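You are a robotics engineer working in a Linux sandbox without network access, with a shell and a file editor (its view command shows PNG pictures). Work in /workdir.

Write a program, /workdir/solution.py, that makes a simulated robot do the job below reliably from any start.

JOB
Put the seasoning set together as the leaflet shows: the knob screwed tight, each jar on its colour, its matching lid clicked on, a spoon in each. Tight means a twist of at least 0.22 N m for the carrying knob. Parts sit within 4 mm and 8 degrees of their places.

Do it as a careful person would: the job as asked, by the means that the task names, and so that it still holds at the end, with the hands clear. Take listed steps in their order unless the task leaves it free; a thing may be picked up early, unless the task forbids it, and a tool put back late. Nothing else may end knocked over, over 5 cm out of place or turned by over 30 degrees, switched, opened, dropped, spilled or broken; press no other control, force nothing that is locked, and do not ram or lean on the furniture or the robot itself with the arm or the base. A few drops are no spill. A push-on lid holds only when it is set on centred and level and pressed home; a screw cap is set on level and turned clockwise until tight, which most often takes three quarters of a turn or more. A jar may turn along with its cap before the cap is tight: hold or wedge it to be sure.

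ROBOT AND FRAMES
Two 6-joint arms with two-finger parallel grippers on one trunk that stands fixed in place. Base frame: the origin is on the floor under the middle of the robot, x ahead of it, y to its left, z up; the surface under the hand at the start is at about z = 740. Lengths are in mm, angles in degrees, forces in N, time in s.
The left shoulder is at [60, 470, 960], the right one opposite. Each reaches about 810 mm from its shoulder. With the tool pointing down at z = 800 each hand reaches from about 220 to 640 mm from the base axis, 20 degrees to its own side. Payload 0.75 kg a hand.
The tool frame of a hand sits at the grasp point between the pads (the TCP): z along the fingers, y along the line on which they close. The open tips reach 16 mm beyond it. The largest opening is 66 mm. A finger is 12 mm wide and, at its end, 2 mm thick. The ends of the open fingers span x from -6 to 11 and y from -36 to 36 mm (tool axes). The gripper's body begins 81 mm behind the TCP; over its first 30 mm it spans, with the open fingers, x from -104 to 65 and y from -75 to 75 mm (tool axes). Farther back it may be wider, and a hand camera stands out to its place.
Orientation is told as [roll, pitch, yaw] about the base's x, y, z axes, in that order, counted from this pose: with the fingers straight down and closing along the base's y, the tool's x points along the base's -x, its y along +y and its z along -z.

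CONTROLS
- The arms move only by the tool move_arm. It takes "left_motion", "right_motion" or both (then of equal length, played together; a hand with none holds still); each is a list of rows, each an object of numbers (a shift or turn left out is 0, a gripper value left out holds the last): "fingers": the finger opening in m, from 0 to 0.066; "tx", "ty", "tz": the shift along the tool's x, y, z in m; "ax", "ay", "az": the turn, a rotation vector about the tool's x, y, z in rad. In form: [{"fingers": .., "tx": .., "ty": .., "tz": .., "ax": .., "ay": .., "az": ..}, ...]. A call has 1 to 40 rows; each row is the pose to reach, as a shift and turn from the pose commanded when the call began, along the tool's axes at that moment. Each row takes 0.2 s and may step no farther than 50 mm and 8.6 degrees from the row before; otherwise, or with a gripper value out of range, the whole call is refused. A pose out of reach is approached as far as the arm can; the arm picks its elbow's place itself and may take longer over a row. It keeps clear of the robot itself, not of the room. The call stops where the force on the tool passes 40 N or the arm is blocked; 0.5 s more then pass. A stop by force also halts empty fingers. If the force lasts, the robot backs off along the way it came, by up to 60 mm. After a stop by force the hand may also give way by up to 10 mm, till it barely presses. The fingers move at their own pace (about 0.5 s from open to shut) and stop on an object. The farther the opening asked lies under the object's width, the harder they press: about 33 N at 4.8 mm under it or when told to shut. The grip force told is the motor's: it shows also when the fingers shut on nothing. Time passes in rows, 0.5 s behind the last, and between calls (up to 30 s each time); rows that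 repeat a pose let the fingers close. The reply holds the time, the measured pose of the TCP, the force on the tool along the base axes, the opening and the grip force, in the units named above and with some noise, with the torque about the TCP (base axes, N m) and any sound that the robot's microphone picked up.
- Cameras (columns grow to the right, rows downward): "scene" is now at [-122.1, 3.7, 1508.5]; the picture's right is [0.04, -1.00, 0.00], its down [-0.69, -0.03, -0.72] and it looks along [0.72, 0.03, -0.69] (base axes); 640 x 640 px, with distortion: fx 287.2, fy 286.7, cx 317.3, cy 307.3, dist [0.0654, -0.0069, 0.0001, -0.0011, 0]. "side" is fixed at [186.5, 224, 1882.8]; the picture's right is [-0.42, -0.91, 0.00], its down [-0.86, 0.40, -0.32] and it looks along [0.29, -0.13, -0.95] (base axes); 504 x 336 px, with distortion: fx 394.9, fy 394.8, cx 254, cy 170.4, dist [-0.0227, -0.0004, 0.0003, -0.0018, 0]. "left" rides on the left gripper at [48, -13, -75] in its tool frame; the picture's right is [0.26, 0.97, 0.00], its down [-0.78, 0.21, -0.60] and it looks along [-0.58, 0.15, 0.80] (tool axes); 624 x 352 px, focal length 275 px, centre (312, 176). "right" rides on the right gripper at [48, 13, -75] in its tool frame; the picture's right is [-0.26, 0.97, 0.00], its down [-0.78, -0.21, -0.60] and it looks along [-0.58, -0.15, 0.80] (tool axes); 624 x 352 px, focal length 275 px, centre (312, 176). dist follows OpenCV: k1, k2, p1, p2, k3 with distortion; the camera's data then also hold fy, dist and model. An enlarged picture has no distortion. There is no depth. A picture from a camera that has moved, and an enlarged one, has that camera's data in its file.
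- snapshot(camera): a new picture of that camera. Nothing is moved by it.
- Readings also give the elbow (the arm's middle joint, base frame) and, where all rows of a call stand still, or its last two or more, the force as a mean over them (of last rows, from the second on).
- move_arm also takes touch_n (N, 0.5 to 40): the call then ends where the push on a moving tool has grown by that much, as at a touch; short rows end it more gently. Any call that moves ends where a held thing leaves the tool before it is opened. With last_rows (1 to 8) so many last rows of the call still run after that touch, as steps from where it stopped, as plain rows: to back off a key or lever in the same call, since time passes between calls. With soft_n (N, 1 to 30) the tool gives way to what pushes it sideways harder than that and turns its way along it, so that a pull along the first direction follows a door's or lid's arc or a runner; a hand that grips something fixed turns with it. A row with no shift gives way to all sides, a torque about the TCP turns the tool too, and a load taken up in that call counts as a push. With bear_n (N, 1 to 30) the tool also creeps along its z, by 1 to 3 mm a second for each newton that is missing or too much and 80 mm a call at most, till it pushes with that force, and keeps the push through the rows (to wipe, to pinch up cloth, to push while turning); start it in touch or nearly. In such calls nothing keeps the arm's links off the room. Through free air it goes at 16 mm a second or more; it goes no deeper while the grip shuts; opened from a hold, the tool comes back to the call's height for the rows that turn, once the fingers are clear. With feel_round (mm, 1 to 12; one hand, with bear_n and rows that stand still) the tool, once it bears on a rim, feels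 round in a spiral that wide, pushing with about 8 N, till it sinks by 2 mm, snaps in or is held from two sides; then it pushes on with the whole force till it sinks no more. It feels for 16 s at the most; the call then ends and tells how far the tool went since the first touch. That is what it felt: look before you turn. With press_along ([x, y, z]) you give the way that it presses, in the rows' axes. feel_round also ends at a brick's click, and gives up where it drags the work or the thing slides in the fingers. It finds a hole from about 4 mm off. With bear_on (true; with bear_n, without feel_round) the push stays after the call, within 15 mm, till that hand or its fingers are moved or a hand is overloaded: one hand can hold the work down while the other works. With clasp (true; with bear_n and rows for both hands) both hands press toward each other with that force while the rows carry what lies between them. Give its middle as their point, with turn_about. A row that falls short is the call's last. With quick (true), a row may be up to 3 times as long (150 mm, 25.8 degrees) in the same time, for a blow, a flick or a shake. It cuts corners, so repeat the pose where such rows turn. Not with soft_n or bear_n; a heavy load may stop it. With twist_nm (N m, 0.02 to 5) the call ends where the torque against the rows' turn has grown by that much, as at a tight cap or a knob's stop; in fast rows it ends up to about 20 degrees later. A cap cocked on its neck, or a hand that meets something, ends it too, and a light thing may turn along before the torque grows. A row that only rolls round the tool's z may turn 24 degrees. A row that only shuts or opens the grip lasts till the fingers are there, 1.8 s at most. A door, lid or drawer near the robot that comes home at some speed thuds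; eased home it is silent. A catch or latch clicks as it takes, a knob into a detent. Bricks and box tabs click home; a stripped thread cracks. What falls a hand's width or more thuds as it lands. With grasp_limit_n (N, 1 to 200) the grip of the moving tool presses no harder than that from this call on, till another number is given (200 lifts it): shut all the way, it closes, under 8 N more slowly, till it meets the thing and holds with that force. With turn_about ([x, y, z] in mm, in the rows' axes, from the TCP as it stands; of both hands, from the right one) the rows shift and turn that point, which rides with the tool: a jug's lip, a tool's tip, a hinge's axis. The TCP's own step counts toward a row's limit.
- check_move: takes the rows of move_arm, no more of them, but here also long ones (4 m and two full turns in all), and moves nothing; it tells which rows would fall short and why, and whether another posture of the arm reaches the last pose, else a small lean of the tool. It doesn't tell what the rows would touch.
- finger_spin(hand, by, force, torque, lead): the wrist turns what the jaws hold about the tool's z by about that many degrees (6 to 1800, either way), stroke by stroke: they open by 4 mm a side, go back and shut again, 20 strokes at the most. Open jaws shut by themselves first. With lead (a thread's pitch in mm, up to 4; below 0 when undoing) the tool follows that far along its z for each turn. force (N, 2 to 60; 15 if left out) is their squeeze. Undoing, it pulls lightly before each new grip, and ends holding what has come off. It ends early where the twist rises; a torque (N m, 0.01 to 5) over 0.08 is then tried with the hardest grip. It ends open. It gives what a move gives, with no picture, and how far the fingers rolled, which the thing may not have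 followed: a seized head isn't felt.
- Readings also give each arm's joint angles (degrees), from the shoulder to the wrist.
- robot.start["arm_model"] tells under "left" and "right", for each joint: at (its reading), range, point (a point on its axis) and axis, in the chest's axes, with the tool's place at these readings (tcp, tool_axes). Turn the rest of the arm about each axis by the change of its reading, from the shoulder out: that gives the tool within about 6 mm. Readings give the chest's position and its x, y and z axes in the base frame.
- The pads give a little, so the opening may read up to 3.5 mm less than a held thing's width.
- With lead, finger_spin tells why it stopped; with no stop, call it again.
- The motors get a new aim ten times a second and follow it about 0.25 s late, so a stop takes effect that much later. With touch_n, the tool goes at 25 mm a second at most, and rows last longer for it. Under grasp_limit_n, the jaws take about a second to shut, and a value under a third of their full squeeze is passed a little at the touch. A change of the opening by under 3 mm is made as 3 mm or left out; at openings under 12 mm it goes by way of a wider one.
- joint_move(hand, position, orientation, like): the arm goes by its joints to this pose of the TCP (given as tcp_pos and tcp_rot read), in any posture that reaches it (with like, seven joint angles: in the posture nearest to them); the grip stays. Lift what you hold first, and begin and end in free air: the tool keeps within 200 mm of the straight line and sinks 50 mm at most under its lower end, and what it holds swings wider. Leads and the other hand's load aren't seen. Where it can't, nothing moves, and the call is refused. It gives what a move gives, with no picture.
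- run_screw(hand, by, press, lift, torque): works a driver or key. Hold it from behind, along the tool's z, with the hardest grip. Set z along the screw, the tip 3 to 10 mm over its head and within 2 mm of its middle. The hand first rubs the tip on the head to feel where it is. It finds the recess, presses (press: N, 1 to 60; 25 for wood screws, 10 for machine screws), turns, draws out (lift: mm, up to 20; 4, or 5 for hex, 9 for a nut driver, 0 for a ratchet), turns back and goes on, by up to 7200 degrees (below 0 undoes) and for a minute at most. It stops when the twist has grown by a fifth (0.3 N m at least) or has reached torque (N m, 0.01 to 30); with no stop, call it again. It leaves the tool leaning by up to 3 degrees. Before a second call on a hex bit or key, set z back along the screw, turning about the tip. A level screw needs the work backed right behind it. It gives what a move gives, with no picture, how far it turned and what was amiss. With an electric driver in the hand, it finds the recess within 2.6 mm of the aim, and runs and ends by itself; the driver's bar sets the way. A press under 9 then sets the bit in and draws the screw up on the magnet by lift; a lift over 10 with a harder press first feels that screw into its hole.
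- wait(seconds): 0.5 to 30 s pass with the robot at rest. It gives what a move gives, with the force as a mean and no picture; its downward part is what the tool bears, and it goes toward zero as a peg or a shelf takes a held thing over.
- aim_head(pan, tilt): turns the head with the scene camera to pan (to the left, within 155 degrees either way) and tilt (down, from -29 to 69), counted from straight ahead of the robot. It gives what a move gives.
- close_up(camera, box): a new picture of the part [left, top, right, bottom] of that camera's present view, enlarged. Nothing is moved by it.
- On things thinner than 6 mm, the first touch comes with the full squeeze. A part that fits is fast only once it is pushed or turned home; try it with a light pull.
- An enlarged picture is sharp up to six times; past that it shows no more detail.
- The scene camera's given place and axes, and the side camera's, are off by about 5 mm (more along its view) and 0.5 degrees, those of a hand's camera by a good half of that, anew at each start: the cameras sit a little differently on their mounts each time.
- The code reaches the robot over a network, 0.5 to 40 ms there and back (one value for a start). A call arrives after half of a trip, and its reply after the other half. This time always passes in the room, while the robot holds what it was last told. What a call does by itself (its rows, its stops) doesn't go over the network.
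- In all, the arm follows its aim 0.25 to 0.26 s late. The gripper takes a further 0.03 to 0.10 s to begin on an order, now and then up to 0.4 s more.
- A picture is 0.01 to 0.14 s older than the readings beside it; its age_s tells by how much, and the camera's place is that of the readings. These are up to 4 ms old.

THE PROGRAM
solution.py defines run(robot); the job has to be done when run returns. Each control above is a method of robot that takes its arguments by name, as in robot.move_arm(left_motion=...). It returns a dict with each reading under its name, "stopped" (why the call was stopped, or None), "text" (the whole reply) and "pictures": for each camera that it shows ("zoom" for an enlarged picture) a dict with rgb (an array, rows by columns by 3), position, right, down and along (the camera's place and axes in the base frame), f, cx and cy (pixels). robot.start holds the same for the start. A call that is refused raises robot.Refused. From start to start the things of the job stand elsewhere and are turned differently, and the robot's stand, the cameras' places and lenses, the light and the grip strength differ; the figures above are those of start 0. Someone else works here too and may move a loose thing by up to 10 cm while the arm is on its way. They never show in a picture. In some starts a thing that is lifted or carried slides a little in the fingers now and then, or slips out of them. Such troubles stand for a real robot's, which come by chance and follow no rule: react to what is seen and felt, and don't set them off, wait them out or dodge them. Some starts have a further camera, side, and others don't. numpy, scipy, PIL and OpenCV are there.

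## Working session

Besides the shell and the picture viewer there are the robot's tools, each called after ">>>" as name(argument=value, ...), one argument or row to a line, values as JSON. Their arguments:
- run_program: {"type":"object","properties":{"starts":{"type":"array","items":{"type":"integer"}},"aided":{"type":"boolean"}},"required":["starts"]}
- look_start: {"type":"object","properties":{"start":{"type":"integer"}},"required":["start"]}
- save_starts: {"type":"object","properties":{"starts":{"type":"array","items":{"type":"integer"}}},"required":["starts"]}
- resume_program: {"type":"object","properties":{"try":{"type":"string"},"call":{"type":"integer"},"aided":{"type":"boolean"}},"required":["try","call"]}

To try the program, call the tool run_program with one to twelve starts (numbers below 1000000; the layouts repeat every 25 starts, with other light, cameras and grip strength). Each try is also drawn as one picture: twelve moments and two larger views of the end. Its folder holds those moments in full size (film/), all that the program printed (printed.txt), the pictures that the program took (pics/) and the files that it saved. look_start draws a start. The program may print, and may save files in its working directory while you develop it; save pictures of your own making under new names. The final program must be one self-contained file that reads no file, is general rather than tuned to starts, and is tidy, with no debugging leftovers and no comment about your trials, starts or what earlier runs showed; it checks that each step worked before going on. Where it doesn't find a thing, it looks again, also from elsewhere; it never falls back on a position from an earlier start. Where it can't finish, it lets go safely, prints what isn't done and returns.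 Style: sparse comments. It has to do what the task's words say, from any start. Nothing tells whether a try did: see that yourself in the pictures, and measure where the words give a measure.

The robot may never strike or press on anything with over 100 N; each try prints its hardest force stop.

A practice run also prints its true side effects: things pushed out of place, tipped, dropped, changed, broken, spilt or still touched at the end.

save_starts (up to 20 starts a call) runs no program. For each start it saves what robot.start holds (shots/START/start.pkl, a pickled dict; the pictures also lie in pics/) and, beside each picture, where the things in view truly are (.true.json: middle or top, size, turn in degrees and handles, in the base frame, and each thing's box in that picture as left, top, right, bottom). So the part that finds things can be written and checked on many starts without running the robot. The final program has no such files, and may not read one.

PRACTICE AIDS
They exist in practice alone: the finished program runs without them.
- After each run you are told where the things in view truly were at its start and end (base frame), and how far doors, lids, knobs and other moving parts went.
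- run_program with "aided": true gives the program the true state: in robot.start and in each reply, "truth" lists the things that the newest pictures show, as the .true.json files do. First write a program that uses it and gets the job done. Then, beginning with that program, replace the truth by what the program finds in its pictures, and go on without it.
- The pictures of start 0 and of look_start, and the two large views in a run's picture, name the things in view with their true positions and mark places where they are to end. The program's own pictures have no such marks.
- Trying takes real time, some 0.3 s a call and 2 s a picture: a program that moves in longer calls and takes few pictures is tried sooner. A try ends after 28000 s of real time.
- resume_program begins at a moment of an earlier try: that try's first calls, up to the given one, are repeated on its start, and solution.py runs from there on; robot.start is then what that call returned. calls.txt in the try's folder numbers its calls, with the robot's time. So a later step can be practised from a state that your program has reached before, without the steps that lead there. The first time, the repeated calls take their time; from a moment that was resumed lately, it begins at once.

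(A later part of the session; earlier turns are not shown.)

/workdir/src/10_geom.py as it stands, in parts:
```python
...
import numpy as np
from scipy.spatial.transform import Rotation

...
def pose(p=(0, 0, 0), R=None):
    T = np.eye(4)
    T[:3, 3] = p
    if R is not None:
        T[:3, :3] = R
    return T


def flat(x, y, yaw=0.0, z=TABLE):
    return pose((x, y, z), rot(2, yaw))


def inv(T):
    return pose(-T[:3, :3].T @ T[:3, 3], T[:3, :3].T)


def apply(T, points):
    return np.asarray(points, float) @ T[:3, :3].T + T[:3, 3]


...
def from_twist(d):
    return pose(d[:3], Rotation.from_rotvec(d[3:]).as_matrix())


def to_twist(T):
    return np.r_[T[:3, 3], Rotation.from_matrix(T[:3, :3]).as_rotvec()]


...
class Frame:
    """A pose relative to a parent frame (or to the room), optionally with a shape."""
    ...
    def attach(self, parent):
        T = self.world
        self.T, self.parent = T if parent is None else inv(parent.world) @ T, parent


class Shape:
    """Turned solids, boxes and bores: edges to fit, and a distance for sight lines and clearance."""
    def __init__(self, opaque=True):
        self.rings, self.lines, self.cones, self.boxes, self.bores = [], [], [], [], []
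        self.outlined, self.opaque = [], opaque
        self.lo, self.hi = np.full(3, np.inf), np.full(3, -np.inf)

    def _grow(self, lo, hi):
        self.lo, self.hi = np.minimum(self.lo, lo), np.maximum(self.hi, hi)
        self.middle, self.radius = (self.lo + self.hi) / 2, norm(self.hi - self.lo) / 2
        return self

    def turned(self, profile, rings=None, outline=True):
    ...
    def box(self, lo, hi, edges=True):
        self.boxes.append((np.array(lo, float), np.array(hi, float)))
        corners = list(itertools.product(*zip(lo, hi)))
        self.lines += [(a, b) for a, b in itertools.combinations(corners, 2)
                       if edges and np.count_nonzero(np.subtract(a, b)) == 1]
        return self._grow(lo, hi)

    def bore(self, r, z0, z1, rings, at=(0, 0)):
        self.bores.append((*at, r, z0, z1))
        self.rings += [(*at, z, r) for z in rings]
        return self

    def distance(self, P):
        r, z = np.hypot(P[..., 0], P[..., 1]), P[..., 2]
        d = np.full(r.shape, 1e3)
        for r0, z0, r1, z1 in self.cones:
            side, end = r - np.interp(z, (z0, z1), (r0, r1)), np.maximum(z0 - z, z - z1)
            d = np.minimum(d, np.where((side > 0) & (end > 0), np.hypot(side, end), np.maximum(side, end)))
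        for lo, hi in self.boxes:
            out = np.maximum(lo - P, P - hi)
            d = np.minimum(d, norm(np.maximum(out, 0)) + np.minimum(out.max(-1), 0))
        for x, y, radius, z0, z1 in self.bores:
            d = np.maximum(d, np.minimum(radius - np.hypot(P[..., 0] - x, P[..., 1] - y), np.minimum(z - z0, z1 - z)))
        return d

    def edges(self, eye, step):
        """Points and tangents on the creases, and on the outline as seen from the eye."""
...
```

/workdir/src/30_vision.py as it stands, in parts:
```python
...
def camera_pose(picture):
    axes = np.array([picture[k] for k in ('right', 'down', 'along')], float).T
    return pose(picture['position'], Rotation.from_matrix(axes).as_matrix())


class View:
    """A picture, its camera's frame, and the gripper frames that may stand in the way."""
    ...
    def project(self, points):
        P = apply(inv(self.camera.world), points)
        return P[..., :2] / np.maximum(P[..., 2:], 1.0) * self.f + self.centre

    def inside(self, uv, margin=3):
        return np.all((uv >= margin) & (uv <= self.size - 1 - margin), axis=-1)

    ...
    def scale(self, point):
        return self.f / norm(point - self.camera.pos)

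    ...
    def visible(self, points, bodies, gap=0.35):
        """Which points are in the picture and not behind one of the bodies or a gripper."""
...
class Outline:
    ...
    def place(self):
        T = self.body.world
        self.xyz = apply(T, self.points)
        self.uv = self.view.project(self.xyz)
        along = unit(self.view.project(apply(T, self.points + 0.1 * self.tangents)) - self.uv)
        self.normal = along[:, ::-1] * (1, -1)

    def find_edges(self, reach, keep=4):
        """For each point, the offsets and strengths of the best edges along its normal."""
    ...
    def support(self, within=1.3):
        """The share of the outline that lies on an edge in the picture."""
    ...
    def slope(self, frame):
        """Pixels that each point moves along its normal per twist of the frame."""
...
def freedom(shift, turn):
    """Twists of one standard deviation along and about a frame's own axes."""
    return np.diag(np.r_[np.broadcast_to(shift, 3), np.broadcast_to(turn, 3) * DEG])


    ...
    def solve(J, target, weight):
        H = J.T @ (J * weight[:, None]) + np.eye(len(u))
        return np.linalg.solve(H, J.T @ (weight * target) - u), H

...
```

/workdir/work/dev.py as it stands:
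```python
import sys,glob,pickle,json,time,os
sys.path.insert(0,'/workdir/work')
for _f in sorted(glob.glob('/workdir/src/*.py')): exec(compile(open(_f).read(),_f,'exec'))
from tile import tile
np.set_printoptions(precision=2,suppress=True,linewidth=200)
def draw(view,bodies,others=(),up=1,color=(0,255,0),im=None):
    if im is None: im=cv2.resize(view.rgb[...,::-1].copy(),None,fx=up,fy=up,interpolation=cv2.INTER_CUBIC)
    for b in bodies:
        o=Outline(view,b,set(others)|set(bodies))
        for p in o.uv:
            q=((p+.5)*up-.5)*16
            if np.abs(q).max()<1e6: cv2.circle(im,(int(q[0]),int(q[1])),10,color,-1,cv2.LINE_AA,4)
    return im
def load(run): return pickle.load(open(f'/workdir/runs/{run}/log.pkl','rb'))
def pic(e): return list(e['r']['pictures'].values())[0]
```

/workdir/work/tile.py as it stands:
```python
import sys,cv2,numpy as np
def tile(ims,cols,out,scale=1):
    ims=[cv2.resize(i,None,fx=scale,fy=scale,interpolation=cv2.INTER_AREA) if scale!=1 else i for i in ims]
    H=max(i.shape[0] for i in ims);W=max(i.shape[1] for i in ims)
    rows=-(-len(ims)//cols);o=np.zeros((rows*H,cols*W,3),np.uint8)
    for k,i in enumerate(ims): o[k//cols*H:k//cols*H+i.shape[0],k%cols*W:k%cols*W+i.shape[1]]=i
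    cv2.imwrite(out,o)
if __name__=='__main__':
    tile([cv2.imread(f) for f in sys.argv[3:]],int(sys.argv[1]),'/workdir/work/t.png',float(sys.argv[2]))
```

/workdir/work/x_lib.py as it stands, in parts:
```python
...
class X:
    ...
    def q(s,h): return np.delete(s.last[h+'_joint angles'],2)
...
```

View /workdir/work/t.png

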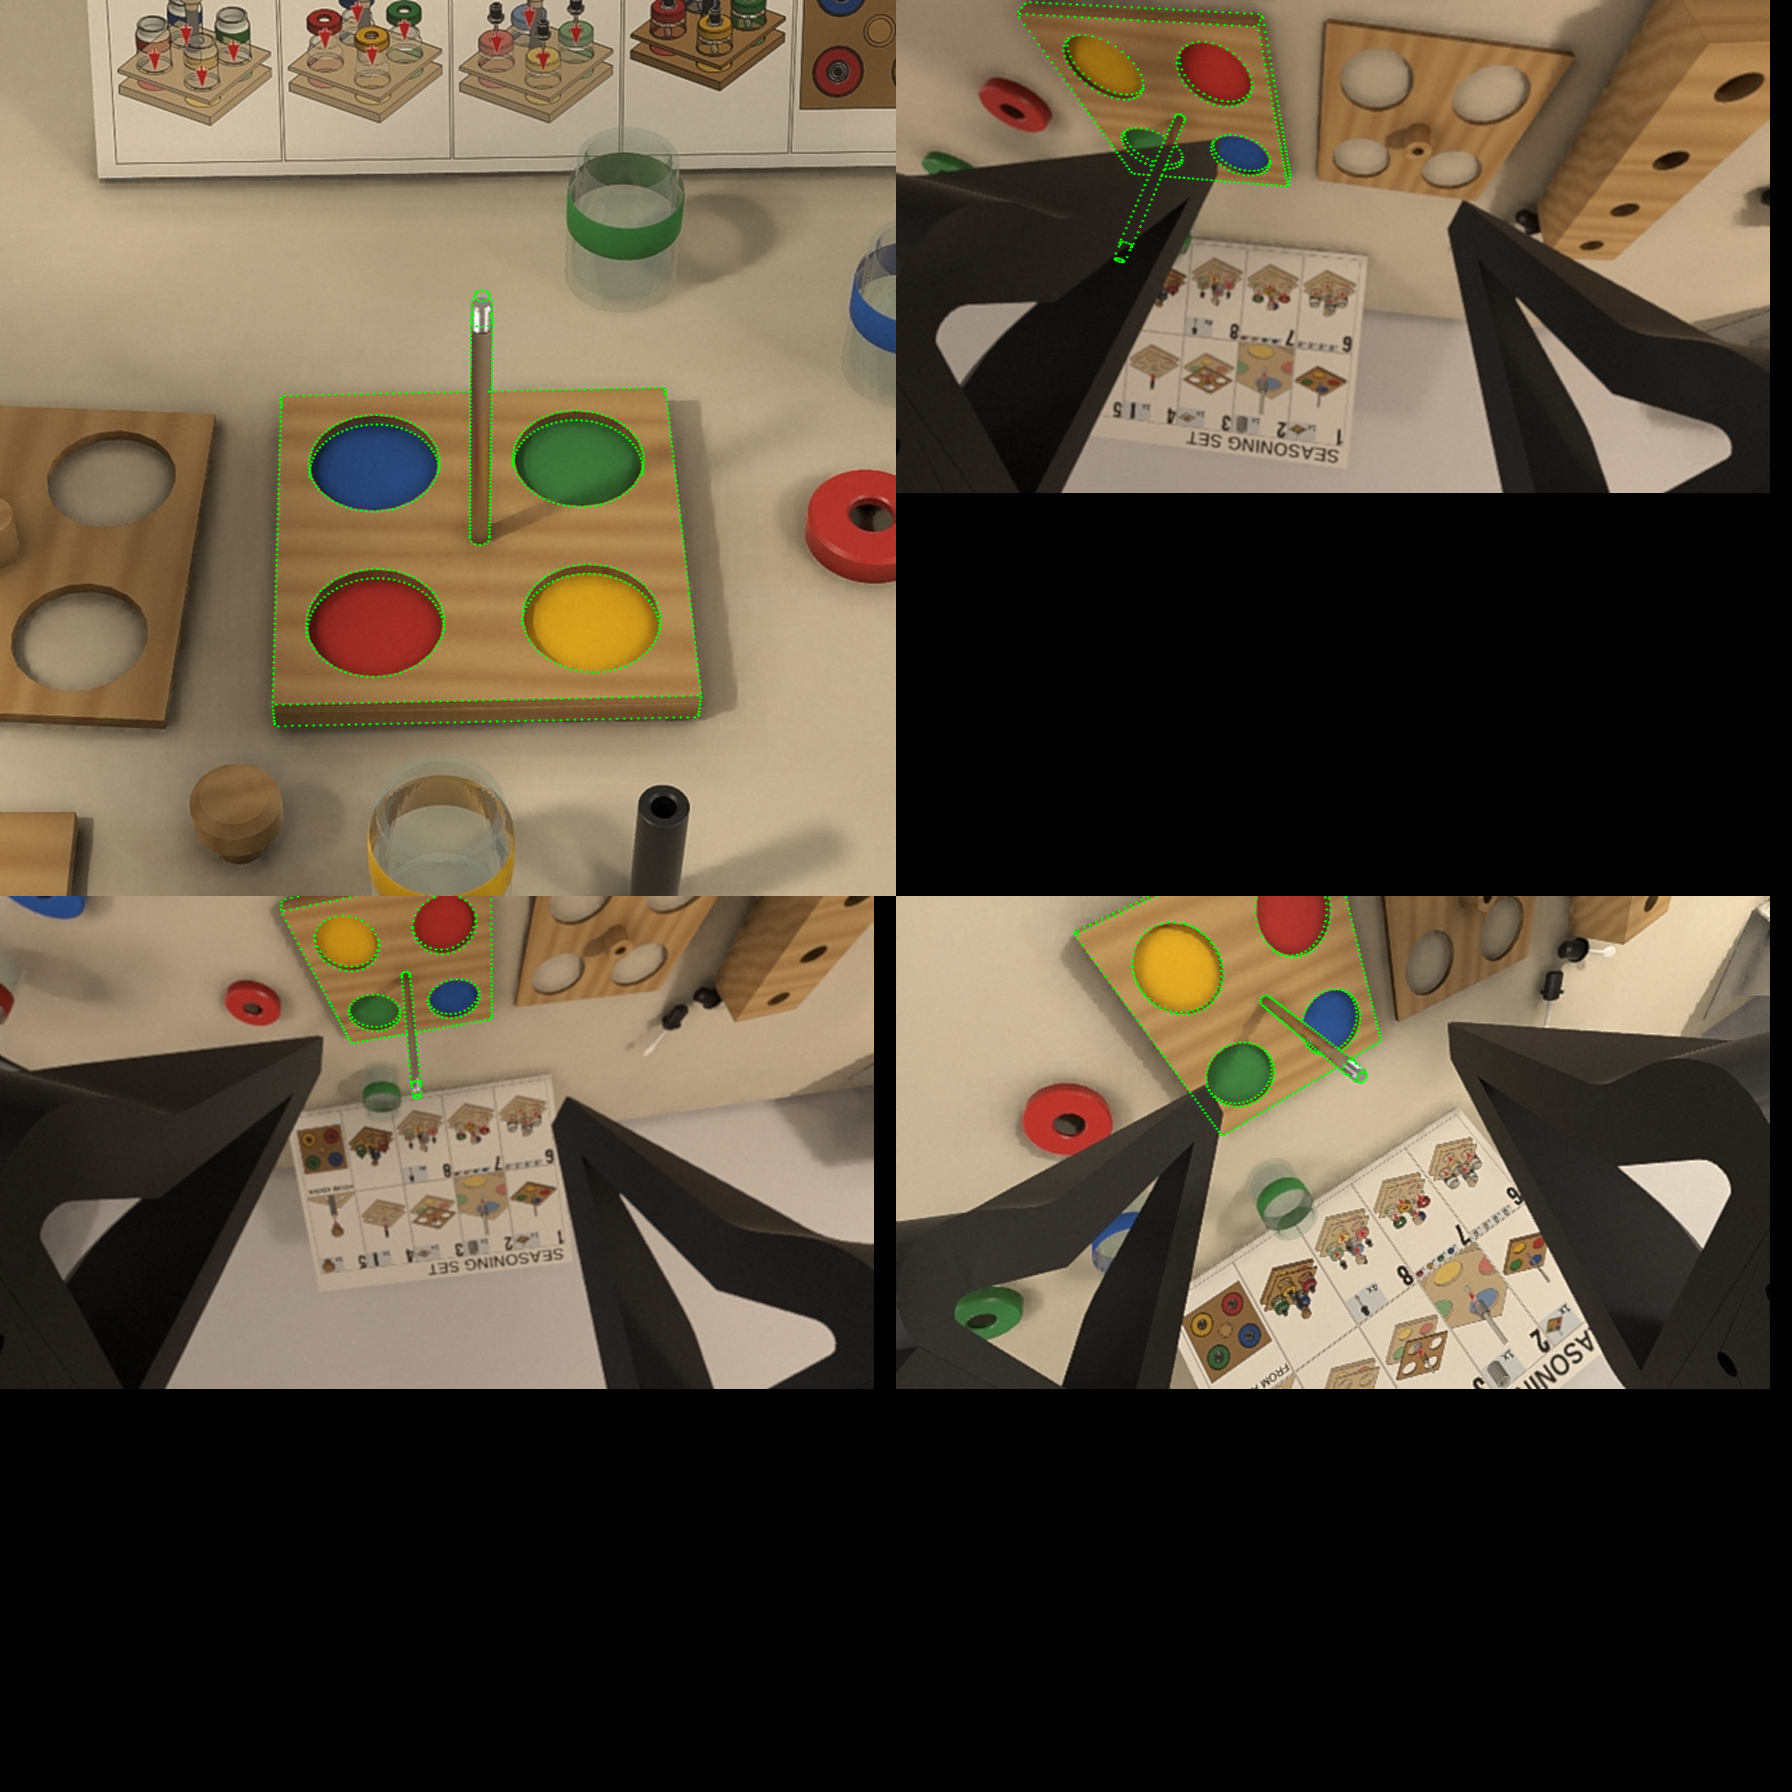

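```bash
cd /workdir; cat >> work/dev.py <<'EOF'
def rpy_(v): return rot(2,v[2])@rot(1,v[1])@rot(0,v[0])@np.diag([-1.,1,-1])
def tcp_(r,h): return pose(r[h+'_tcp_pos'],rpy_(r[h+'_tcp_rot']))
EOF
cat > /tmp/t.py <<'EOF'
exec(open('work/dev.py').read())
from scipy.optimize import least_squares
# nominal mounts
M={}
for h in('left','right'):
    tw=[]
    for s in range(15):
        st=pickle.load(open(f'shots/{s}/start.pkl','rb'))
        tw.append(to_twist(inv(tcp_(st,h))@camera_pose(st['pictures'][h])))
    tw=np.array(tw);print(h,tw.mean(0)[:3],tw.mean(0)[3:]/DEG,tw.std(0)[:3],tw.std(0)[3:]/DEG,[ (st['pictures'][h]['f'])]);M[h]=from_twist(tw.mean(0));print(np.round(M[h],4).tolist())
pickle.dump(M,open('work/mount.pkl','wb'))
# silhouette polygons
for run in('008_start0','008_start5'):
  L=load(run)
  for e in [e for e in L if e['kind']=='pic' and e['tag']=='fingers'][1::2]:
    h=e['cam'];w=e['last'][h+'_gripper_width'];p=pic(e)
    if w<20: continue
    g=cv2.GaussianBlur(p['rgb'].max(2),(0,0),.7);m=(g<105).astype(np.uint8)
    m=cv2.morphologyEx(m,cv2.MORPH_OPEN,np.ones((3,3)))
    cs,_=cv2.findContours(m,cv2.RETR_EXTERNAL,cv2.CHAIN_APPROX_NONE)
    out=[]
    for c in sorted(cs,key=cv2.contourArea)[-2:]:
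        a=cv2.approxPolyDP(c,1.6,True)[:,0].astype(float)
        ray=np.c_[(a-[p['cx']-.5,p['cy']-.5])/p['f'],np.ones(len(a))]@M[h][:3,:3].T
        s=np.sign(ray[:,1].mean());P=M[h][:3,3]+ray*((s*w/2-M[h][1,3])/ray[:,1:2])
        out.append((s,[tuple(np.round(q[[0,2]],1).tolist()) for q in P if 5<q[2]<25 and -12<q[0]<15]))
    print(run,h,w,sorted(out))
EOF
python3 /tmp/t.py
```

```text
left [ 48.19 -12.65 -75.39] [-31.11 -23.97  72.45] [0.7  1.15 0.27] [0.05 0.04 0.04] [275.0]
[[0.2558, -0.7761, -0.5764, 48.1889], [0.9667, 0.2055, 0.1523, -12.647], [0.0002, -0.5961, 0.8029, -75.3897], [0.0, 0.0, 0.0, 1.0]]
right [ 48.22  12.74 -74.67] [-25.61 -33.35 100.8 ] [0.39 0.33 0.14] [0.05 0.04 0.06] [275.0]
[[-0.2562, -0.7763, -0.576, 48.2157], [0.9666, -0.2053, -0.1533, 12.7435], [0.0008, -0.596, 0.803, -74.6736], [0.0, 0.0, 0.0, 1.0]]
008_start0 left 65.9 [(np.float64(-1.0), [(8.1, 11.2)]), (np.float64(1.0), [(-9.9, 8.9), (-9.1, 5.5), (9.3, 10.1), (8.2, 12.4), (-0.8, 12.4), (-2.5, 6.5), (-5.1, 9.9), (-8.4, 16.0), (-11.0, 19.2)])]
008_start0 left 48.1 [(np.float64(-1.0), [(5.3, 18.9), (9.9, 6.8)]), (np.float64(1.0), [(8.6, 11.2), (-0.1, 11.5), (10.6, 6.9)])]
008_start0 left 30.0 [(np.float64(-1.0), []), (np.float64(1.0), [(9.5, 9.4), (0.8, 9.6), (11.5, 5.1)])]
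008_start0 left 65.9 [(np.float64(-1.0), [(8.1, 11.2)]), (np.float64(1.0), [(-11.1, 10.7), (-9.8, 7.4), (-9.7, 5.9), (9.3, 10.1), (8.2, 12.4), (-0.8, 12.4), (-2.7, 6.2), (-5.5, 9.8), (-8.3, 15.3)])]
008_start0 right 65.9 [(np.float64(-1.0), [(12.6, 14.9), (10.7, 14.2), (-2.2, 13.4), (-3.1, 14.1)]), (np.float64(1.0), [(7.6, 22.4), (5.9, 24.3), (-3.5, 24.6), (11.9, 11.0)])]
008_start0 right 48.1 [(np.float64(-1.0), [(-0.3, 18.5), (8.6, 18.4), (10.5, 14.8)]), (np.float64(1.0), [(11.9, 11.7)])]
008_start0 right 30.0 [(np.float64(-1.0), [(0.3, 17.5), (9.2, 17.5), (10.8, 14.4)]), (np.float64(1.0), [])]
008_start0 right 65.5 [(np.float64(-1.0), [(11.3, 12.7), (-2.6, 11.8), (-4.4, 12.4), (-1.0, 17.8), (-0.5, 18.7), (10.3, 18.4)]), (np.float64(1.0), [(7.0, 23.8), (-3.8, 24.6), (11.8, 11.4)])]
008_start5 left 66.1 [(np.float64(-1.0), [(9.9, 6.9), (10.7, 5.3)]), (np.float64(1.0), [])]
008_start5 left 47.9 [(np.float64(-1.0), [(13.0, 16.3), (7.7, 20.3), (7.7, 13.2), (5.6, 19.1), (11.5, 21.1)]), (np.float64(1.0), [(7.2, 15.4), (-1.7, 15.5), (9.0, 11.5)])]
008_start5 left 30.0 [(np.float64(1.0), []), (np.float64(1.0), [(-3.6, 24.2), (-0.6, 19.2), (3.3, 14.0), (-1.2, 14.1), (-5.8, 6.2), (-7.2, 6.5), (9.7, 10.0), (7.7, 14.1), (5.9, 14.5), (4.4, 21.5)])]
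008_start5 left 65.7 [(np.float64(-1.0), [(10.5, 5.6)]), (np.float64(1.0), [])]
008_start5 right 66.1 [(np.float64(-1.0), []), (np.float64(1.0), [(9.5, 12.0), (-0.5, 12.6), (-1.1, 8.3), (-8.7, 21.0), (-11.0, 23.7), (-11.7, 18.4), (-8.1, 9.0), (-8.4, 5.3), (-9.5, 5.4), (12.4, 5.7)])]
008_start5 right 47.9 [(np.float64(-1.0), [(-3.7, 6.6), (-1.9, 15.6), (7.7, 15.3), (9.4, 12.0), (11.2, 6.2), (11.9, 5.6)]), (np.float64(1.0), [(10.5, 9.7), (0.5, 10.3)])]
008_start5 right 30.0 [(np.float64(-1.0), [(-2.4, 16.0), (7.2, 15.9), (9.8, 10.9)]), (np.float64(1.0), [])]
008_start5 right 65.7 [(np.float64(-1.0), []), (np.float64(1.0), [(9.9, 11.1), (-0.1, 11.8), (-1.1, 7.0), (-4.3, 11.5), (-5.5, 14.2), (-6.2, 14.4), (-9.2, 18.3), (-10.8, 18.7), (-9.4, 14.5), (-6.6, 9.7), (-5.6, 6.7)])]
```

```bash
cd /workdir; cat >> work/dev.py <<'EOF'
from scipy.spatial import cKDTree
def calibrate(make,par,problems,rounds=4,sig=1.5,verbose=True):
    """problems: list of (groups,free) whose bodies have .key; make(par)->{key:shape}"""
    par=dict(par);names=list(par);p0=np.array([par[n] for n in names],float)
    T0=[{f:f.T.copy() for f in free} for g,free in problems]
    for it in range(rounds):
        sh=make(par);H=np.eye(len(names))/sig**2;b=-(np.array([par[n] for n in names])-p0)/sig**2;sup=[]
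        alts=[make({**par,n:par[n]+0.05}) for n in names]
        for (groups,free),t0 in zip(problems,T0):
            for f in free: f.T=t0[f].copy()
            for v,bs,r in groups:
                for x in bs: x.shape=sh[x.key]
            outs,_=fit(groups,free)
            if not outs: continue
            sup.append(np.mean([o.support() for o in outs]))
            if sup[-1]<0.4: continue
            Js=[];rs=[];ws=[]
            for o in outs:
                o.place();off,st=o.find_edges(6);wd=2.5 if it<rounds//2 else 1.2
                w=st*np.exp(-.5*(off/wd)**2);tot=w.sum(1)+1e-9;rs.append((w*off).sum(1)/tot);ws.append(tot/(tot+.3)*.2)
                eye=apply(inv(o.body.world),o.view.camera.pos);cols=[]
                def res(s):
                    P,t=s.edges(eye,.3);i=cKDTree(np.c_[P,3*np.abs(t)]).query(np.c_[o.points,3*np.abs(o.tangents)])[1]
                    Q=P[i]+t[i]*((o.points-P[i])*t[i]).sum(1)[:,None]
                    return ((o.view.project(apply(o.body.world,Q))-o.uv)*o.normal).sum(1)
                r0=res(sh[o.body.key]);sc=o.view.scale(o.xyz.mean(0))
                Js.append(np.hstack([np.clip(np.array([(res(a[o.body.key])-r0)/.05 for a in alts]).T,-3*sc,3*sc)]+[o.slope(f)@free[f] for f in free]))
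            J=np.vstack(Js);r=np.concatenate(rs);w=np.concatenate(ws);n=len(names)
            A=J.T@(J*w[:,None]);g=J.T@(w*r);A[n:,n:]+=np.eye(len(A)-n)
            u=np.concatenate([np.linalg.pinv(free[f])@to_twist(inv(t0[f])@f.T) for f in free]);g[n:]-=u
            K=A[:n,n:]@np.linalg.inv(A[n:,n:]);H+=A[:n,:n]-K@A[n:,:n];b+=g[:n]-K@g[n:]
        d=np.linalg.solve(H,b)
        for n,x in zip(names,d): par[n]+=x
        if verbose: print(it,'sup',np.round(np.mean(sup),3),len(sup),{n:round(float(par[n]),2) for n in names})
    print('sd',dict(zip(names,np.round(np.sqrt(np.diag(np.linalg.inv(H))),2).tolist())))
    return par
def keyed(f,k): f.key=k;return f
EOF
cat > /tmp/t.py <<'EOF'
exec(open('work/dev.py').read())
M=pickle.load(open('work/mount.pkl','rb'))
def make(p):
    out={}
    for s in(-1,1):
        sh=Shape(False).box((-25,-20,-30),(25,20,16),False)
        a,b,c=(p['x0'],0,p['z']),(p['x1'],0,p['z']),(p['x1'],s*p['t'],p['z'])
        sh.lines+=[(a,b),(a,(p['xa'],0,-20)),(c,(p['xb'],s*p['T'],-20)),(b,c)]
        out[s]=sh
    return out
par=dict(x0=-1,x1=8.5,z=16,t=2,xa=-16,xb=23,T=12)
probs=[]
def prob(h,pics):
    mount=Frame(M[h].copy());g=[]
    for p,w in pics:
        g.append((View(p,mount),[keyed(Frame(pose((0,s*w/2,0))),s) for s in(-1,1)],5))
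    return g,{mount:freedom(2.5,.3)}
for run in('008_start0','008_start5'):
    L=load(run)
    for h in M: probs.append(prob(h,[(pic(e),e['last'][h+'_gripper_width']) for e in L if e['kind']=='pic' and e['tag']=='fingers' and e['cam']==h and e['last'][h+'_gripper_width']>40]))
for s in range(15):
    st=pickle.load(open(f'shots/{s}/start.pkl','rb'))
    for h in M: probs.append(prob(h,[(st['pictures'][h],st[h+'_gripper_width'])]))
par=calibrate(make,par,probs,6,3)
d=[]
for g,f in probs:
    m=list(f)[0];h='left' if m.T[1,3]<0 else 'right';d.append(np.r_[m.T[:3,3]-M[h][:3,3],to_twist(m.T@inv(M[h]))[3:]/DEG])
d=np.array(d);print(d[:4],d.mean(0),d.std(0))
tile([draw(g[i][0],g[i][1]) for g,f in probs[:2] for i in(0,3)],2,'work/t.png')
EOF
python3 /tmp/t.py
```

```text
0 sup 0.307 34 {'x0': 0.69, 'x1': 8.2, 'z': 14.19, 't': -0.66, 'xa': -15.81, 'xb': 21.26, 'T': 11.32}
1 sup 0.329 34 {'x0': 0.49, 'x1': 7.6, 'z': 15.15, 't': 3.58, 'xa': -15.04, 'xb': 20.79, 'T': 10.52}
2 sup 0.375 34 {'x0': 0.24, 'x1': 7.91, 'z': 16.26, 't': 2.8, 'xa': -16.11, 'xb': 18.71, 'T': 11.67}
3 sup 0.555 34 {'x0': -0.34, 'x1': 7.97, 'z': 16.24, 't': 2.13, 'xa': -16.62, 'xb': 16.23, 'T': 15.21}
4 sup 0.643 34 {'x0': -0.54, 'x1': 8.09, 'z': 16.12, 't': 1.64, 'xa': -16.05, 'xb': 15.58, 'T': 16.56}
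5 sup 0.654 34 {'x0': -0.66, 'x1': 8.1, 'z': 16.09, 't': 1.64, 'xa': -15.28, 'xb': 15.44, 'T': 16.96}
sd {'x0': 0.43, 'x1': 0.42, 'z': 0.44, 't': 0.17, 'xa': 0.5, 'xb': 0.45, 'T': 0.5}
[[ 1.79 -2.58 -1.14 -0.11  0.12  0.01]
 [-0.03  1.51 -4.44  0.2  -0.14  0.34]
 [ 3.07 -1.38 -5.1   0.38  0.17  0.14]
 [-0.38 -0.69  1.84 -0.15 -0.    0.13]] [ 0.13  0.4   0.03 -0.    0.    0.01] [2.14 1.76 3.13 0.13 0.12 0.17]
```

View /workdir/work/t.png

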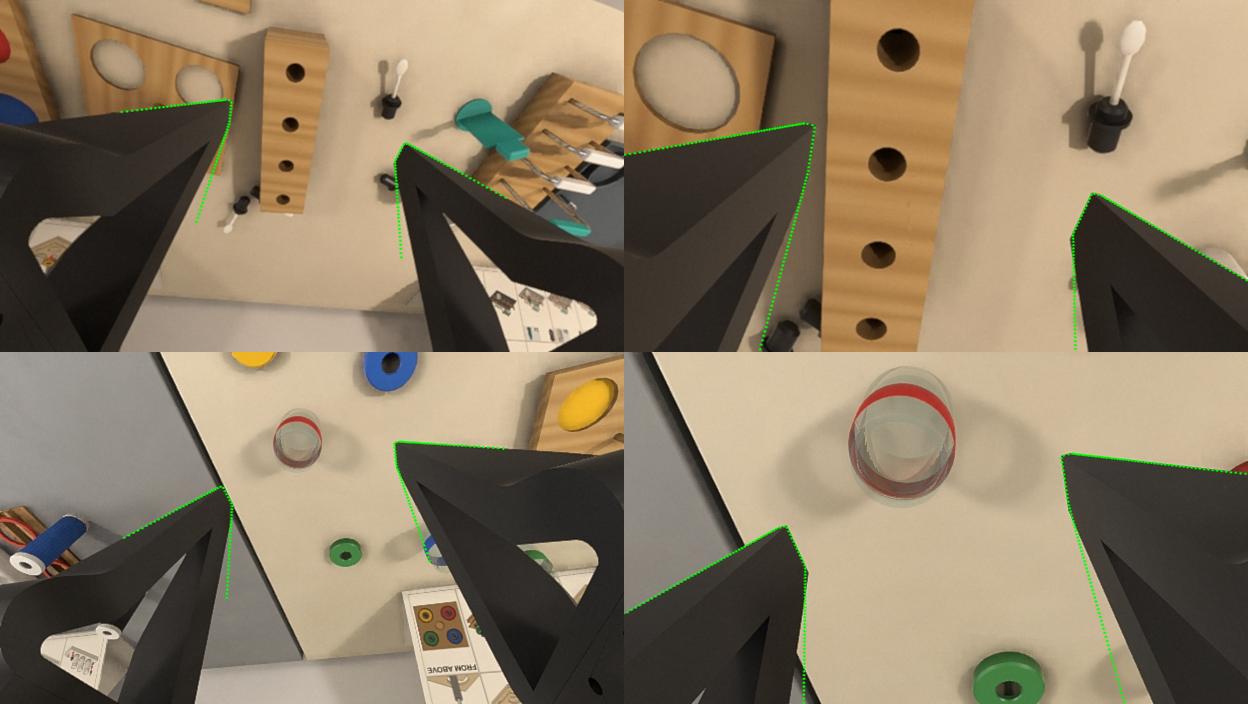

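```bash
cd /workdir; sed -i 's/^par=dict(x0.*/par=dict(x0=-0.8,x1=8.1,z=16,t=1.7,xa=-9,xb=17,T=15)/' /tmp/t.py; sed -i 's/probs,6,3)/probs,10,3)/' /tmp/t.py; cp /tmp/t.py work/cal_finger.py; python3 /tmp/t.py
```

```text
0 sup 0.826 34 {'x0': -1.64, 'x1': 8.06, 'z': 15.89, 't': 1.23, 'xa': -8.46, 'xb': 16.24, 'T': 14.16}
1 sup 0.886 34 {'x0': -1.97, 'x1': 8.03, 'z': 16.19, 't': 1.04, 'xa': -7.82, 'xb': 16.93, 'T': 11.79}
2 sup 0.934 34 {'x0': -2.13, 'x1': 7.9, 'z': 16.51, 't': 1.17, 'xa': -7.77, 'xb': 17.05, 'T': 11.43}
3 sup 0.932 34 {'x0': -2.13, 'x1': 7.88, 'z': 16.52, 't': 1.21, 'xa': -7.75, 'xb': 17.03, 'T': 11.47}
4 sup 0.93 34 {'x0': -2.13, 'x1': 7.88, 'z': 16.52, 't': 1.22, 'xa': -7.75, 'xb': 17.04, 'T': 11.44}
5 sup 0.932 34 {'x0': -2.11, 'x1': 7.97, 'z': 16.39, 't': 1.17, 'xa': -7.76, 'xb': 16.88, 'T': 11.86}
6 sup 0.931 34 {'x0': -2.12, 'x1': 7.98, 'z': 16.38, 't': 1.18, 'xa': -7.76, 'xb': 16.87, 'T': 11.87}
7 sup 0.932 34 {'x0': -2.12, 'x1': 7.98, 'z': 16.38, 't': 1.18, 'xa': -7.76, 'xb': 16.87, 'T': 11.87}
8 sup 0.93 34 {'x0': -2.12, 'x1': 7.98, 'z': 16.38, 't': 1.18, 'xa': -7.76, 'xb': 16.87, 'T': 11.88}
9 sup 0.93 34 {'x0': -2.12, 'x1': 7.98, 'z': 16.37, 't': 1.18, 'xa': -7.76, 'xb': 16.87, 'T': 11.88}
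sd {'x0': 0.42, 'x1': 0.42, 'z': 0.43, 't': 0.17, 'xa': 0.42, 'xb': 0.45, 'T': 0.39}
[[ 1.5   0.96 -1.56  1.51  0.32  0.75]
 [ 0.2  -2.7  -4.78 -1.71 -0.22 -0.53]
 [ 2.91  2.3  -5.69  2.02  0.32  0.89]
 [-0.71 -2.88  1.49 -1.24  0.2  -0.29]] [ 0.09  0.38 -0.07 -0.02 -0.03  0.01] [2.12 2.05 3.33 0.84 0.18 0.26]
```

View /workdir/work/t.png

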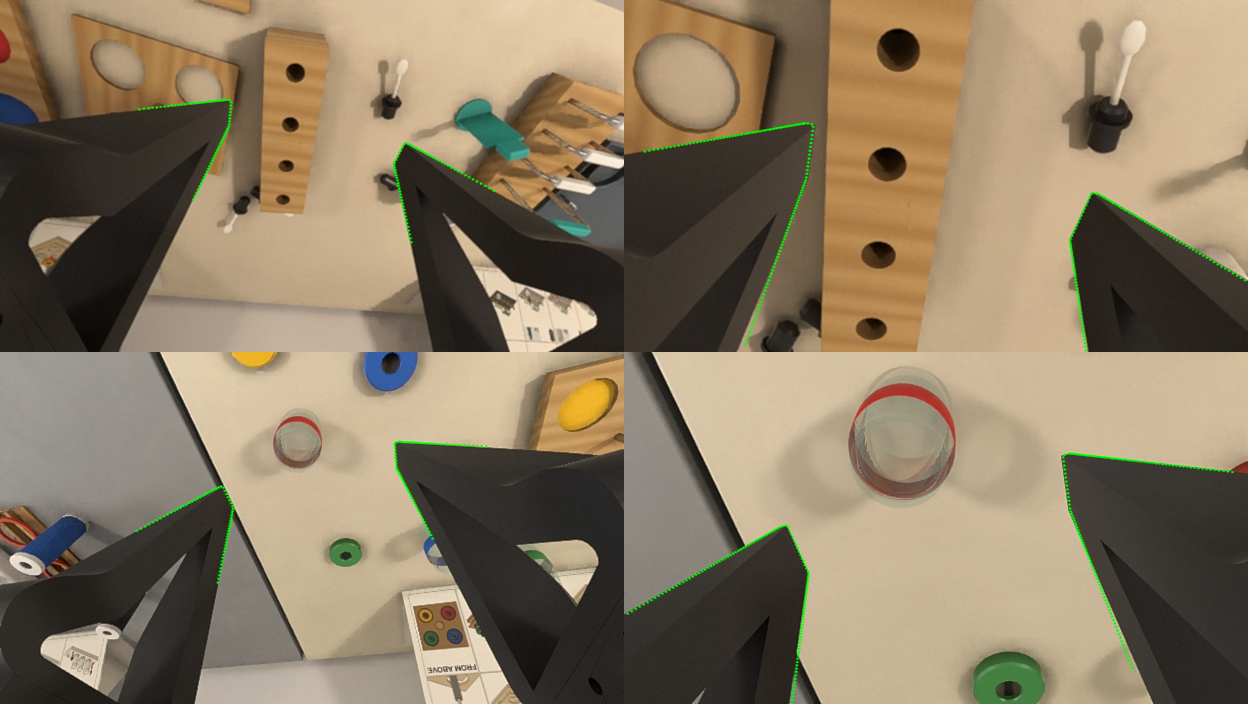

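```bash
cd /workdir; python3 - <<'EOF'
s=open('work/cal_finger.py').read()
s=s.replace("(p['x0'],0,p['z']),(p['x1'],0,p['z'])","(p['x0'],s*p['y0'],p['z']),(p['x1'],s*p['y0'],p['z'])").replace("(p['xa'],0,-20)","(p['xa'],s*p['ya'],-20)")
import re
s=re.sub(r"par=dict\(x0.*","par=dict(x0=-2,x1=8,z=16.3,t=1.3,xa=-13,xb=17,T=12,y0=0,ya=3)",s)
open('work/cal_finger.py','w').write(s)
EOF
python3 work/cal_finger.py
```

```text
0 sup 0.945 34 {'x0': -1.83, 'x1': 8.04, 'z': 16.04, 't': 1.39, 'xa': -13.96, 'xb': 15.85, 'T': 15.48, 'y0': -0.04, 'ya': 3.21}
1 sup 0.955 34 {'x0': -1.86, 'x1': 8.03, 'z': 16.03, 't': 1.49, 'xa': -14.05, 'xb': 15.53, 'T': 16.52, 'y0': -0.02, 'ya': 3.23}
2 sup 0.953 34 {'x0': -1.87, 'x1': 8.03, 'z': 16.02, 't': 1.52, 'xa': -14.03, 'xb': 15.47, 'T': 16.69, 'y0': -0.01, 'ya': 3.22}
3 sup 0.955 34 {'x0': -1.86, 'x1': 8.03, 'z': 16.02, 't': 1.52, 'xa': -14.03, 'xb': 15.47, 'T': 16.68, 'y0': -0.01, 'ya': 3.22}
4 sup 0.954 34 {'x0': -1.87, 'x1': 8.03, 'z': 16.02, 't': 1.52, 'xa': -14.04, 'xb': 15.46, 'T': 16.71, 'y0': -0.01, 'ya': 3.22}
5 sup 0.955 34 {'x0': -1.69, 'x1': 8.21, 'z': 15.6, 't': 1.43, 'xa': -13.96, 'xb': 15.36, 'T': 16.87, 'y0': -0.13, 'ya': 3.16}
6 sup 0.954 34 {'x0': -1.68, 'x1': 8.23, 'z': 15.56, 't': 1.42, 'xa': -13.91, 'xb': 15.36, 'T': 16.88, 'y0': -0.14, 'ya': 3.14}
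7 sup 0.955 34 {'x0': -1.67, 'x1': 8.23, 'z': 15.54, 't': 1.41, 'xa': -13.9, 'xb': 15.35, 'T': 16.88, 'y0': -0.15, 'ya': 3.13}
8 sup 0.954 34 {'x0': -1.67, 'x1': 8.23, 'z': 15.54, 't': 1.41, 'xa': -13.9, 'xb': 15.35, 'T': 16.89, 'y0': -0.15, 'ya': 3.13}
9 sup 0.954 34 {'x0': -1.67, 'x1': 8.23, 'z': 15.54, 't': 1.41, 'xa': -13.9, 'xb': 15.36, 'T': 16.87, 'y0': -0.15, 'ya': 3.13}
sd {'x0': 0.44, 'x1': 0.43, 'z': 0.5, 't': 0.18, 'xa': 0.52, 'xb': 0.45, 'T': 0.55, 'y0': 0.09, 'ya': 0.14}
[[ 1.67 -2.91 -1.16 -0.28  0.12 -0.08]
 [ 0.01  0.93 -4.7  -0.03 -0.17  0.19]
 [ 0.84  2.18  1.95 -0.03  0.27  1.34]
 [-0.43 -0.3   1.62  0.04 -0.01  0.22]] [ 0.05  0.49 -0.02 -0.02 -0.    0.04] [2.23 1.74 3.23 0.1  0.13 0.28]
```

```bash
cd /workdir; python3 - <<'EOF'
s=open('src/10_geom.py').read()
s=s.replace("from scipy.spatial.transform import Rotation","from scipy.spatial import ConvexHull\nfrom scipy.spatial.transform import Rotation")
s=s.replace("self.outlined, self.opaque = [], opaque","self.hulls, self.outlined, self.opaque = [], [], opaque")
s=s.replace("""    def bore(self""","""    def hull(self, corners):
        self.hulls.append(np.unique(ConvexHull(corners).equations.round(6), axis=0))
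        return self._grow(np.min(corners, 0), np.max(corners, 0))

    def bore(self""")
s=s.replace("""        for x, y, radius, z0, z1 in self.bores:""","""        for planes in self.hulls:
            d = np.minimum(d, (P @ planes[:, :3].T + planes[:, 3]).max(-1))
        for x, y, radius, z0, z1 in self.bores:""")
open('src/10_geom.py','w').write(s)
EOF
cat > src/20_shapes.py <<'EOF'
def finger_shape(side):
    sections = ((16, -2, 8, 1.5), (-46, -25, 27, 22), (-57, -30, 30, 26), (-81, -20, 20, 26))
    shape = Shape().hull([(x, side * y, z) for z, x0, x1, t in sections for x in (x0, x1) for y in (0, t)])
    a, b, c = (-1.87, 0, 16), (8.03, 0, 16), (8.03, side * 1.52, 16)
    shape.lines += [(a, b), (b, c), (a, (-14.03, side * 3.22, -20)), (c, (15.47, side * 16.7, -20))]
    return shape


FINGERS = {side: finger_shape(side) for side in (-1, 1)}


EOF
cat > work/cal_obj.py <<'EOF'
exec(open('work/dev.py').read())
M=pickle.load(open('work/mount.pkl','rb'))
def mk_stand(p):
    th=p['th'];s=Shape().box((-83,-83,0),(83,83,th)).turned([(p['pr'],th),(p['pr'],p['z1']),(p['tr'],p['z1']),(p['tr'],p['z2']-1.2),(p['er'],p['z2'])],rings=[(p['pr'],th),(p['pr'],p['z1']),(p['er'],p['z2'])])
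    for x,y in itertools.product((-p['a'],p['a']),repeat=2): s.bore(p['r'],p['fl'],40,(th,p['fl']),(x,y))
    return s
def mk_guard(p):
    th=p['th'];s=Shape().box((-83,-83,0),(83,83,th)).turned([(p['hr'],th),(p['hr'],28)]).bore(p['br'],-5,40,(28,))
    for x,y in itertools.product((-p['a'],p['a']),repeat=2): s.bore(p['r'],-5,40,(th,0),(x,y))
    return s
def mk_jar(p):
    s=Shape(False).turned([(p['r'],p['z0']),(p['r'],p['z1'])]).turned([(p['br'],0),(p['br'],p['z0'])],rings=[(p['br'],0)]).turned([(p['nr'],p['nz']),(p['nr'],70)],rings=[(p['nr'],70)])
    return s
def mk_lid(p):
    return Shape().turned([(26,0),(26,14-p['c']),(26-p['c'],14)]).bore(p['hr'],-5,20,(14-p['hc'],p['hz']))
def mk_knob(p):
    return Shape().turned([(p['nr'],0),(p['nr'],p['z0']),(17,p['z1']),(17,p['z2']),(p['tr'],32)])
def mk_spacer(L):
    def f(p):
        s=Shape().turned([(9,0),(9,L)]).bore(p['br'],-5,L+5,(L-p['c'],));s.rings.append((0,0,L,p['cr']));return s
    return f
def mk_spoon(p):
    s=Shape().turned([(p['sr'],p['s0']),(p['sr'],p['p0']),(p['pe'],p['p0']),(p['pr'],p['p1']),(p['pr'],p['c0']),(12.5,p['c0']),(12.5,p['c1']),(p['hr'],p['c1']),(p['hr'],p['h1']),(p['he'],78)])
    return s
SPEC={
'stand':(mk_stand,dict(th=14,a=43,r=27.5,fl=8,pr=4,tr=3.7,er=2.8,z1=137,z2=149),[flat(511,-15,-89)]),
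'guard':(mk_guard,dict(th=6,a=43,r=27.5,hr=11,br=4.7),[flat(517,187,-4)]),
'jar':(mk_jar,dict(r=26.2,z0=36,z1=52,br=26,nr=23,nz=60),[flat(343,2),flat(432,-365),flat(683,-83),flat(622,-203)]),
'lid':(mk_lid,dict(c=1.5,hr=9.3,hc=.7,hz=10),[flat(331,-388),flat(525,-178)]),
'knob':(mk_knob,dict(nr=9,z0=12,z1=18,z2=28,tr=12),[flat(375,78)]),
'short':(mk_spacer(22),dict(br=4.6,c=1.5,cr=6.3),[flat(308,-146)]),
'long':(mk_spacer(70),dict(br=4.6,c=1.5,cr=6.3),[flat(343,-76)]),
}
def views(runs):
    out=[]
    for run in runs:
        for e in load(run):
            if e['kind']!='pic' or e['tag'] in('fingers','step','grip') : continue
            p=pic(e)
            if 'dist' in p: continue
            cam=Frame(camera_pose(p));bl=[]
            if e['cam']!='scene':
                tool=Frame(inv(M[e['cam']]),cam);w=e['last'][e['cam']+'_gripper_width']
                bl=[Frame(pose((0,s*(w/2-2),2)),tool,FINGERS[s]) for s in(-1,1)]
            out.append((p,cam,bl,e['cam']))
    return out
if __name__=='__main__':
  V=views(['005_start0','007_start0','008_start0'])
  for name in sys.argv[1:]:
    mk,par,Ts=SPEC[name];probs=[]
    for p,cam,bl,cn in V:
        for T in Ts:
            cam.T=camera_pose(p);v=View(p,cam,bl);b=keyed(Frame(T.copy(),shape=mk(par)),0);c=apply(T,b.shape.middle)
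            sc=v.scale(c)
            if sc<(1.0 if name in('stand','guard') else 1.5) or not v.visible(c[None],[])[0] or not v.inside(v.project(c),10): continue
            piv=Frame(pose(c));b.attach(piv)
            probs.append(([(v,[b],18)],{piv:freedom(8,2)}))
    print(name,len(probs));par=calibrate(lambda p:{0:mk(p)},par,probs,6)
    probs.sort(key=lambda q:-q[0][0][0].scale(q[0][0][1][0].pos))
    ims=[]
    for g,f in probs[:3]:
        v,bs,_=g[0];im=draw(v,bs);u=v.project(apply(bs[0].world,bs[0].shape.middle));x0=int(np.clip(u[0]-200,0,v.size[0]-400));y0=int(np.clip(u[1]-176,0,v.size[1]-352));ims.append(im[y0:y0+352,x0:x0+400])
    tile(ims,3,f'work/c_{name}.png')
EOF
python3 work/cal_obj.py stand guard jar lid knob short long | grep -v '^[1234]'; python3 work/tile.py 1 0.75 work/c_{jar,lid,knob,short,stand}.png
```

```text
stand 11
0 sup 0.854 11 {'th': 14.54, 'a': 42.98, 'r': 26.78, 'fl': 9.65, 'pr': 3.77, 'tr': 3.53, 'er': 2.16, 'z1': 135.55, 'z2': 148.24}
5 sup 0.913 11 {'th': 14.49, 'a': 43.04, 'r': 26.84, 'fl': 9.75, 'pr': 3.92, 'tr': 3.94, 'er': 3.02, 'z1': 135.63, 'z2': 146.9}
sd {'th': 0.13, 'a': 0.04, 'r': 0.04, 'fl': 0.16, 'pr': 0.05, 'tr': 0.23, 'er': 0.27, 'z1': 0.65, 'z2': 0.49}
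guard 5
0 sup 0.63 5 {'th': 6.0, 'a': 43.02, 'r': 27.41, 'hr': 10.96, 'br': 4.68}
5 sup 0.642 5 {'th': 5.95, 'a': 43.16, 'r': 27.52, 'hr': 11.01, 'br': 4.66}
sd {'th': 0.07, 'a': 0.07, 'r': 0.05, 'hr': 0.04, 'br': 0.08}
jar 14
0 sup 0.536 14 {'r': 26.08, 'z0': 35.11, 'z1': 52.28, 'br': 25.73, 'nr': 22.76, 'nz': 60.0}
5 sup 0.656 14 {'r': 25.81, 'z0': 33.68, 'z1': 52.68, 'br': 25.45, 'nr': 22.68, 'nz': 60.0}
sd {'r': 0.06, 'z0': 0.09, 'z1': 0.07, 'br': 0.07, 'nr': 0.07, 'nz': 1.5}
lid 9
0 sup 0.81 9 {'c': 1.48, 'hr': 9.3, 'hc': 0.78, 'hz': 9.68}
5 sup 0.826 9 {'c': 1.76, 'hr': 9.3, 'hc': 0.94, 'hz': 9.14}
sd {'c': 0.06, 'hr': 0.07, 'hc': 0.14, 'hz': 0.18}
knob 7
0 sup 0.55 7 {'nr': 9.31, 'z0': 11.92, 'z1': 17.03, 'z2': 28.02, 'tr': 12.84}
5 sup 0.649 7 {'nr': 9.41, 'z0': 12.43, 'z1': 16.85, 'z2': 27.84, 'tr': 13.17}
sd {'nr': 0.09, 'z0': 0.12, 'z1': 0.12, 'z2': 0.11, 'tr': 0.09}
short 2
0 sup 0.695 2 {'br': 4.45, 'c': 0.89, 'cr': 5.76}
5 sup 0.791 2 {'br': 4.53, 'c': 0.97, 'cr': 5.64}
sd {'br': 0.18, 'c': 0.23, 'cr': 0.14}
long 6
0 sup 0.836 6 {'br': 4.59, 'c': 1.69, 'cr': 6.18}
5 sup 0.88 6 {'br': 4.75, 'c': 1.79, 'cr': 5.02}
sd {'br': 0.26, 'c': 0.22, 'cr': 0.16}
```

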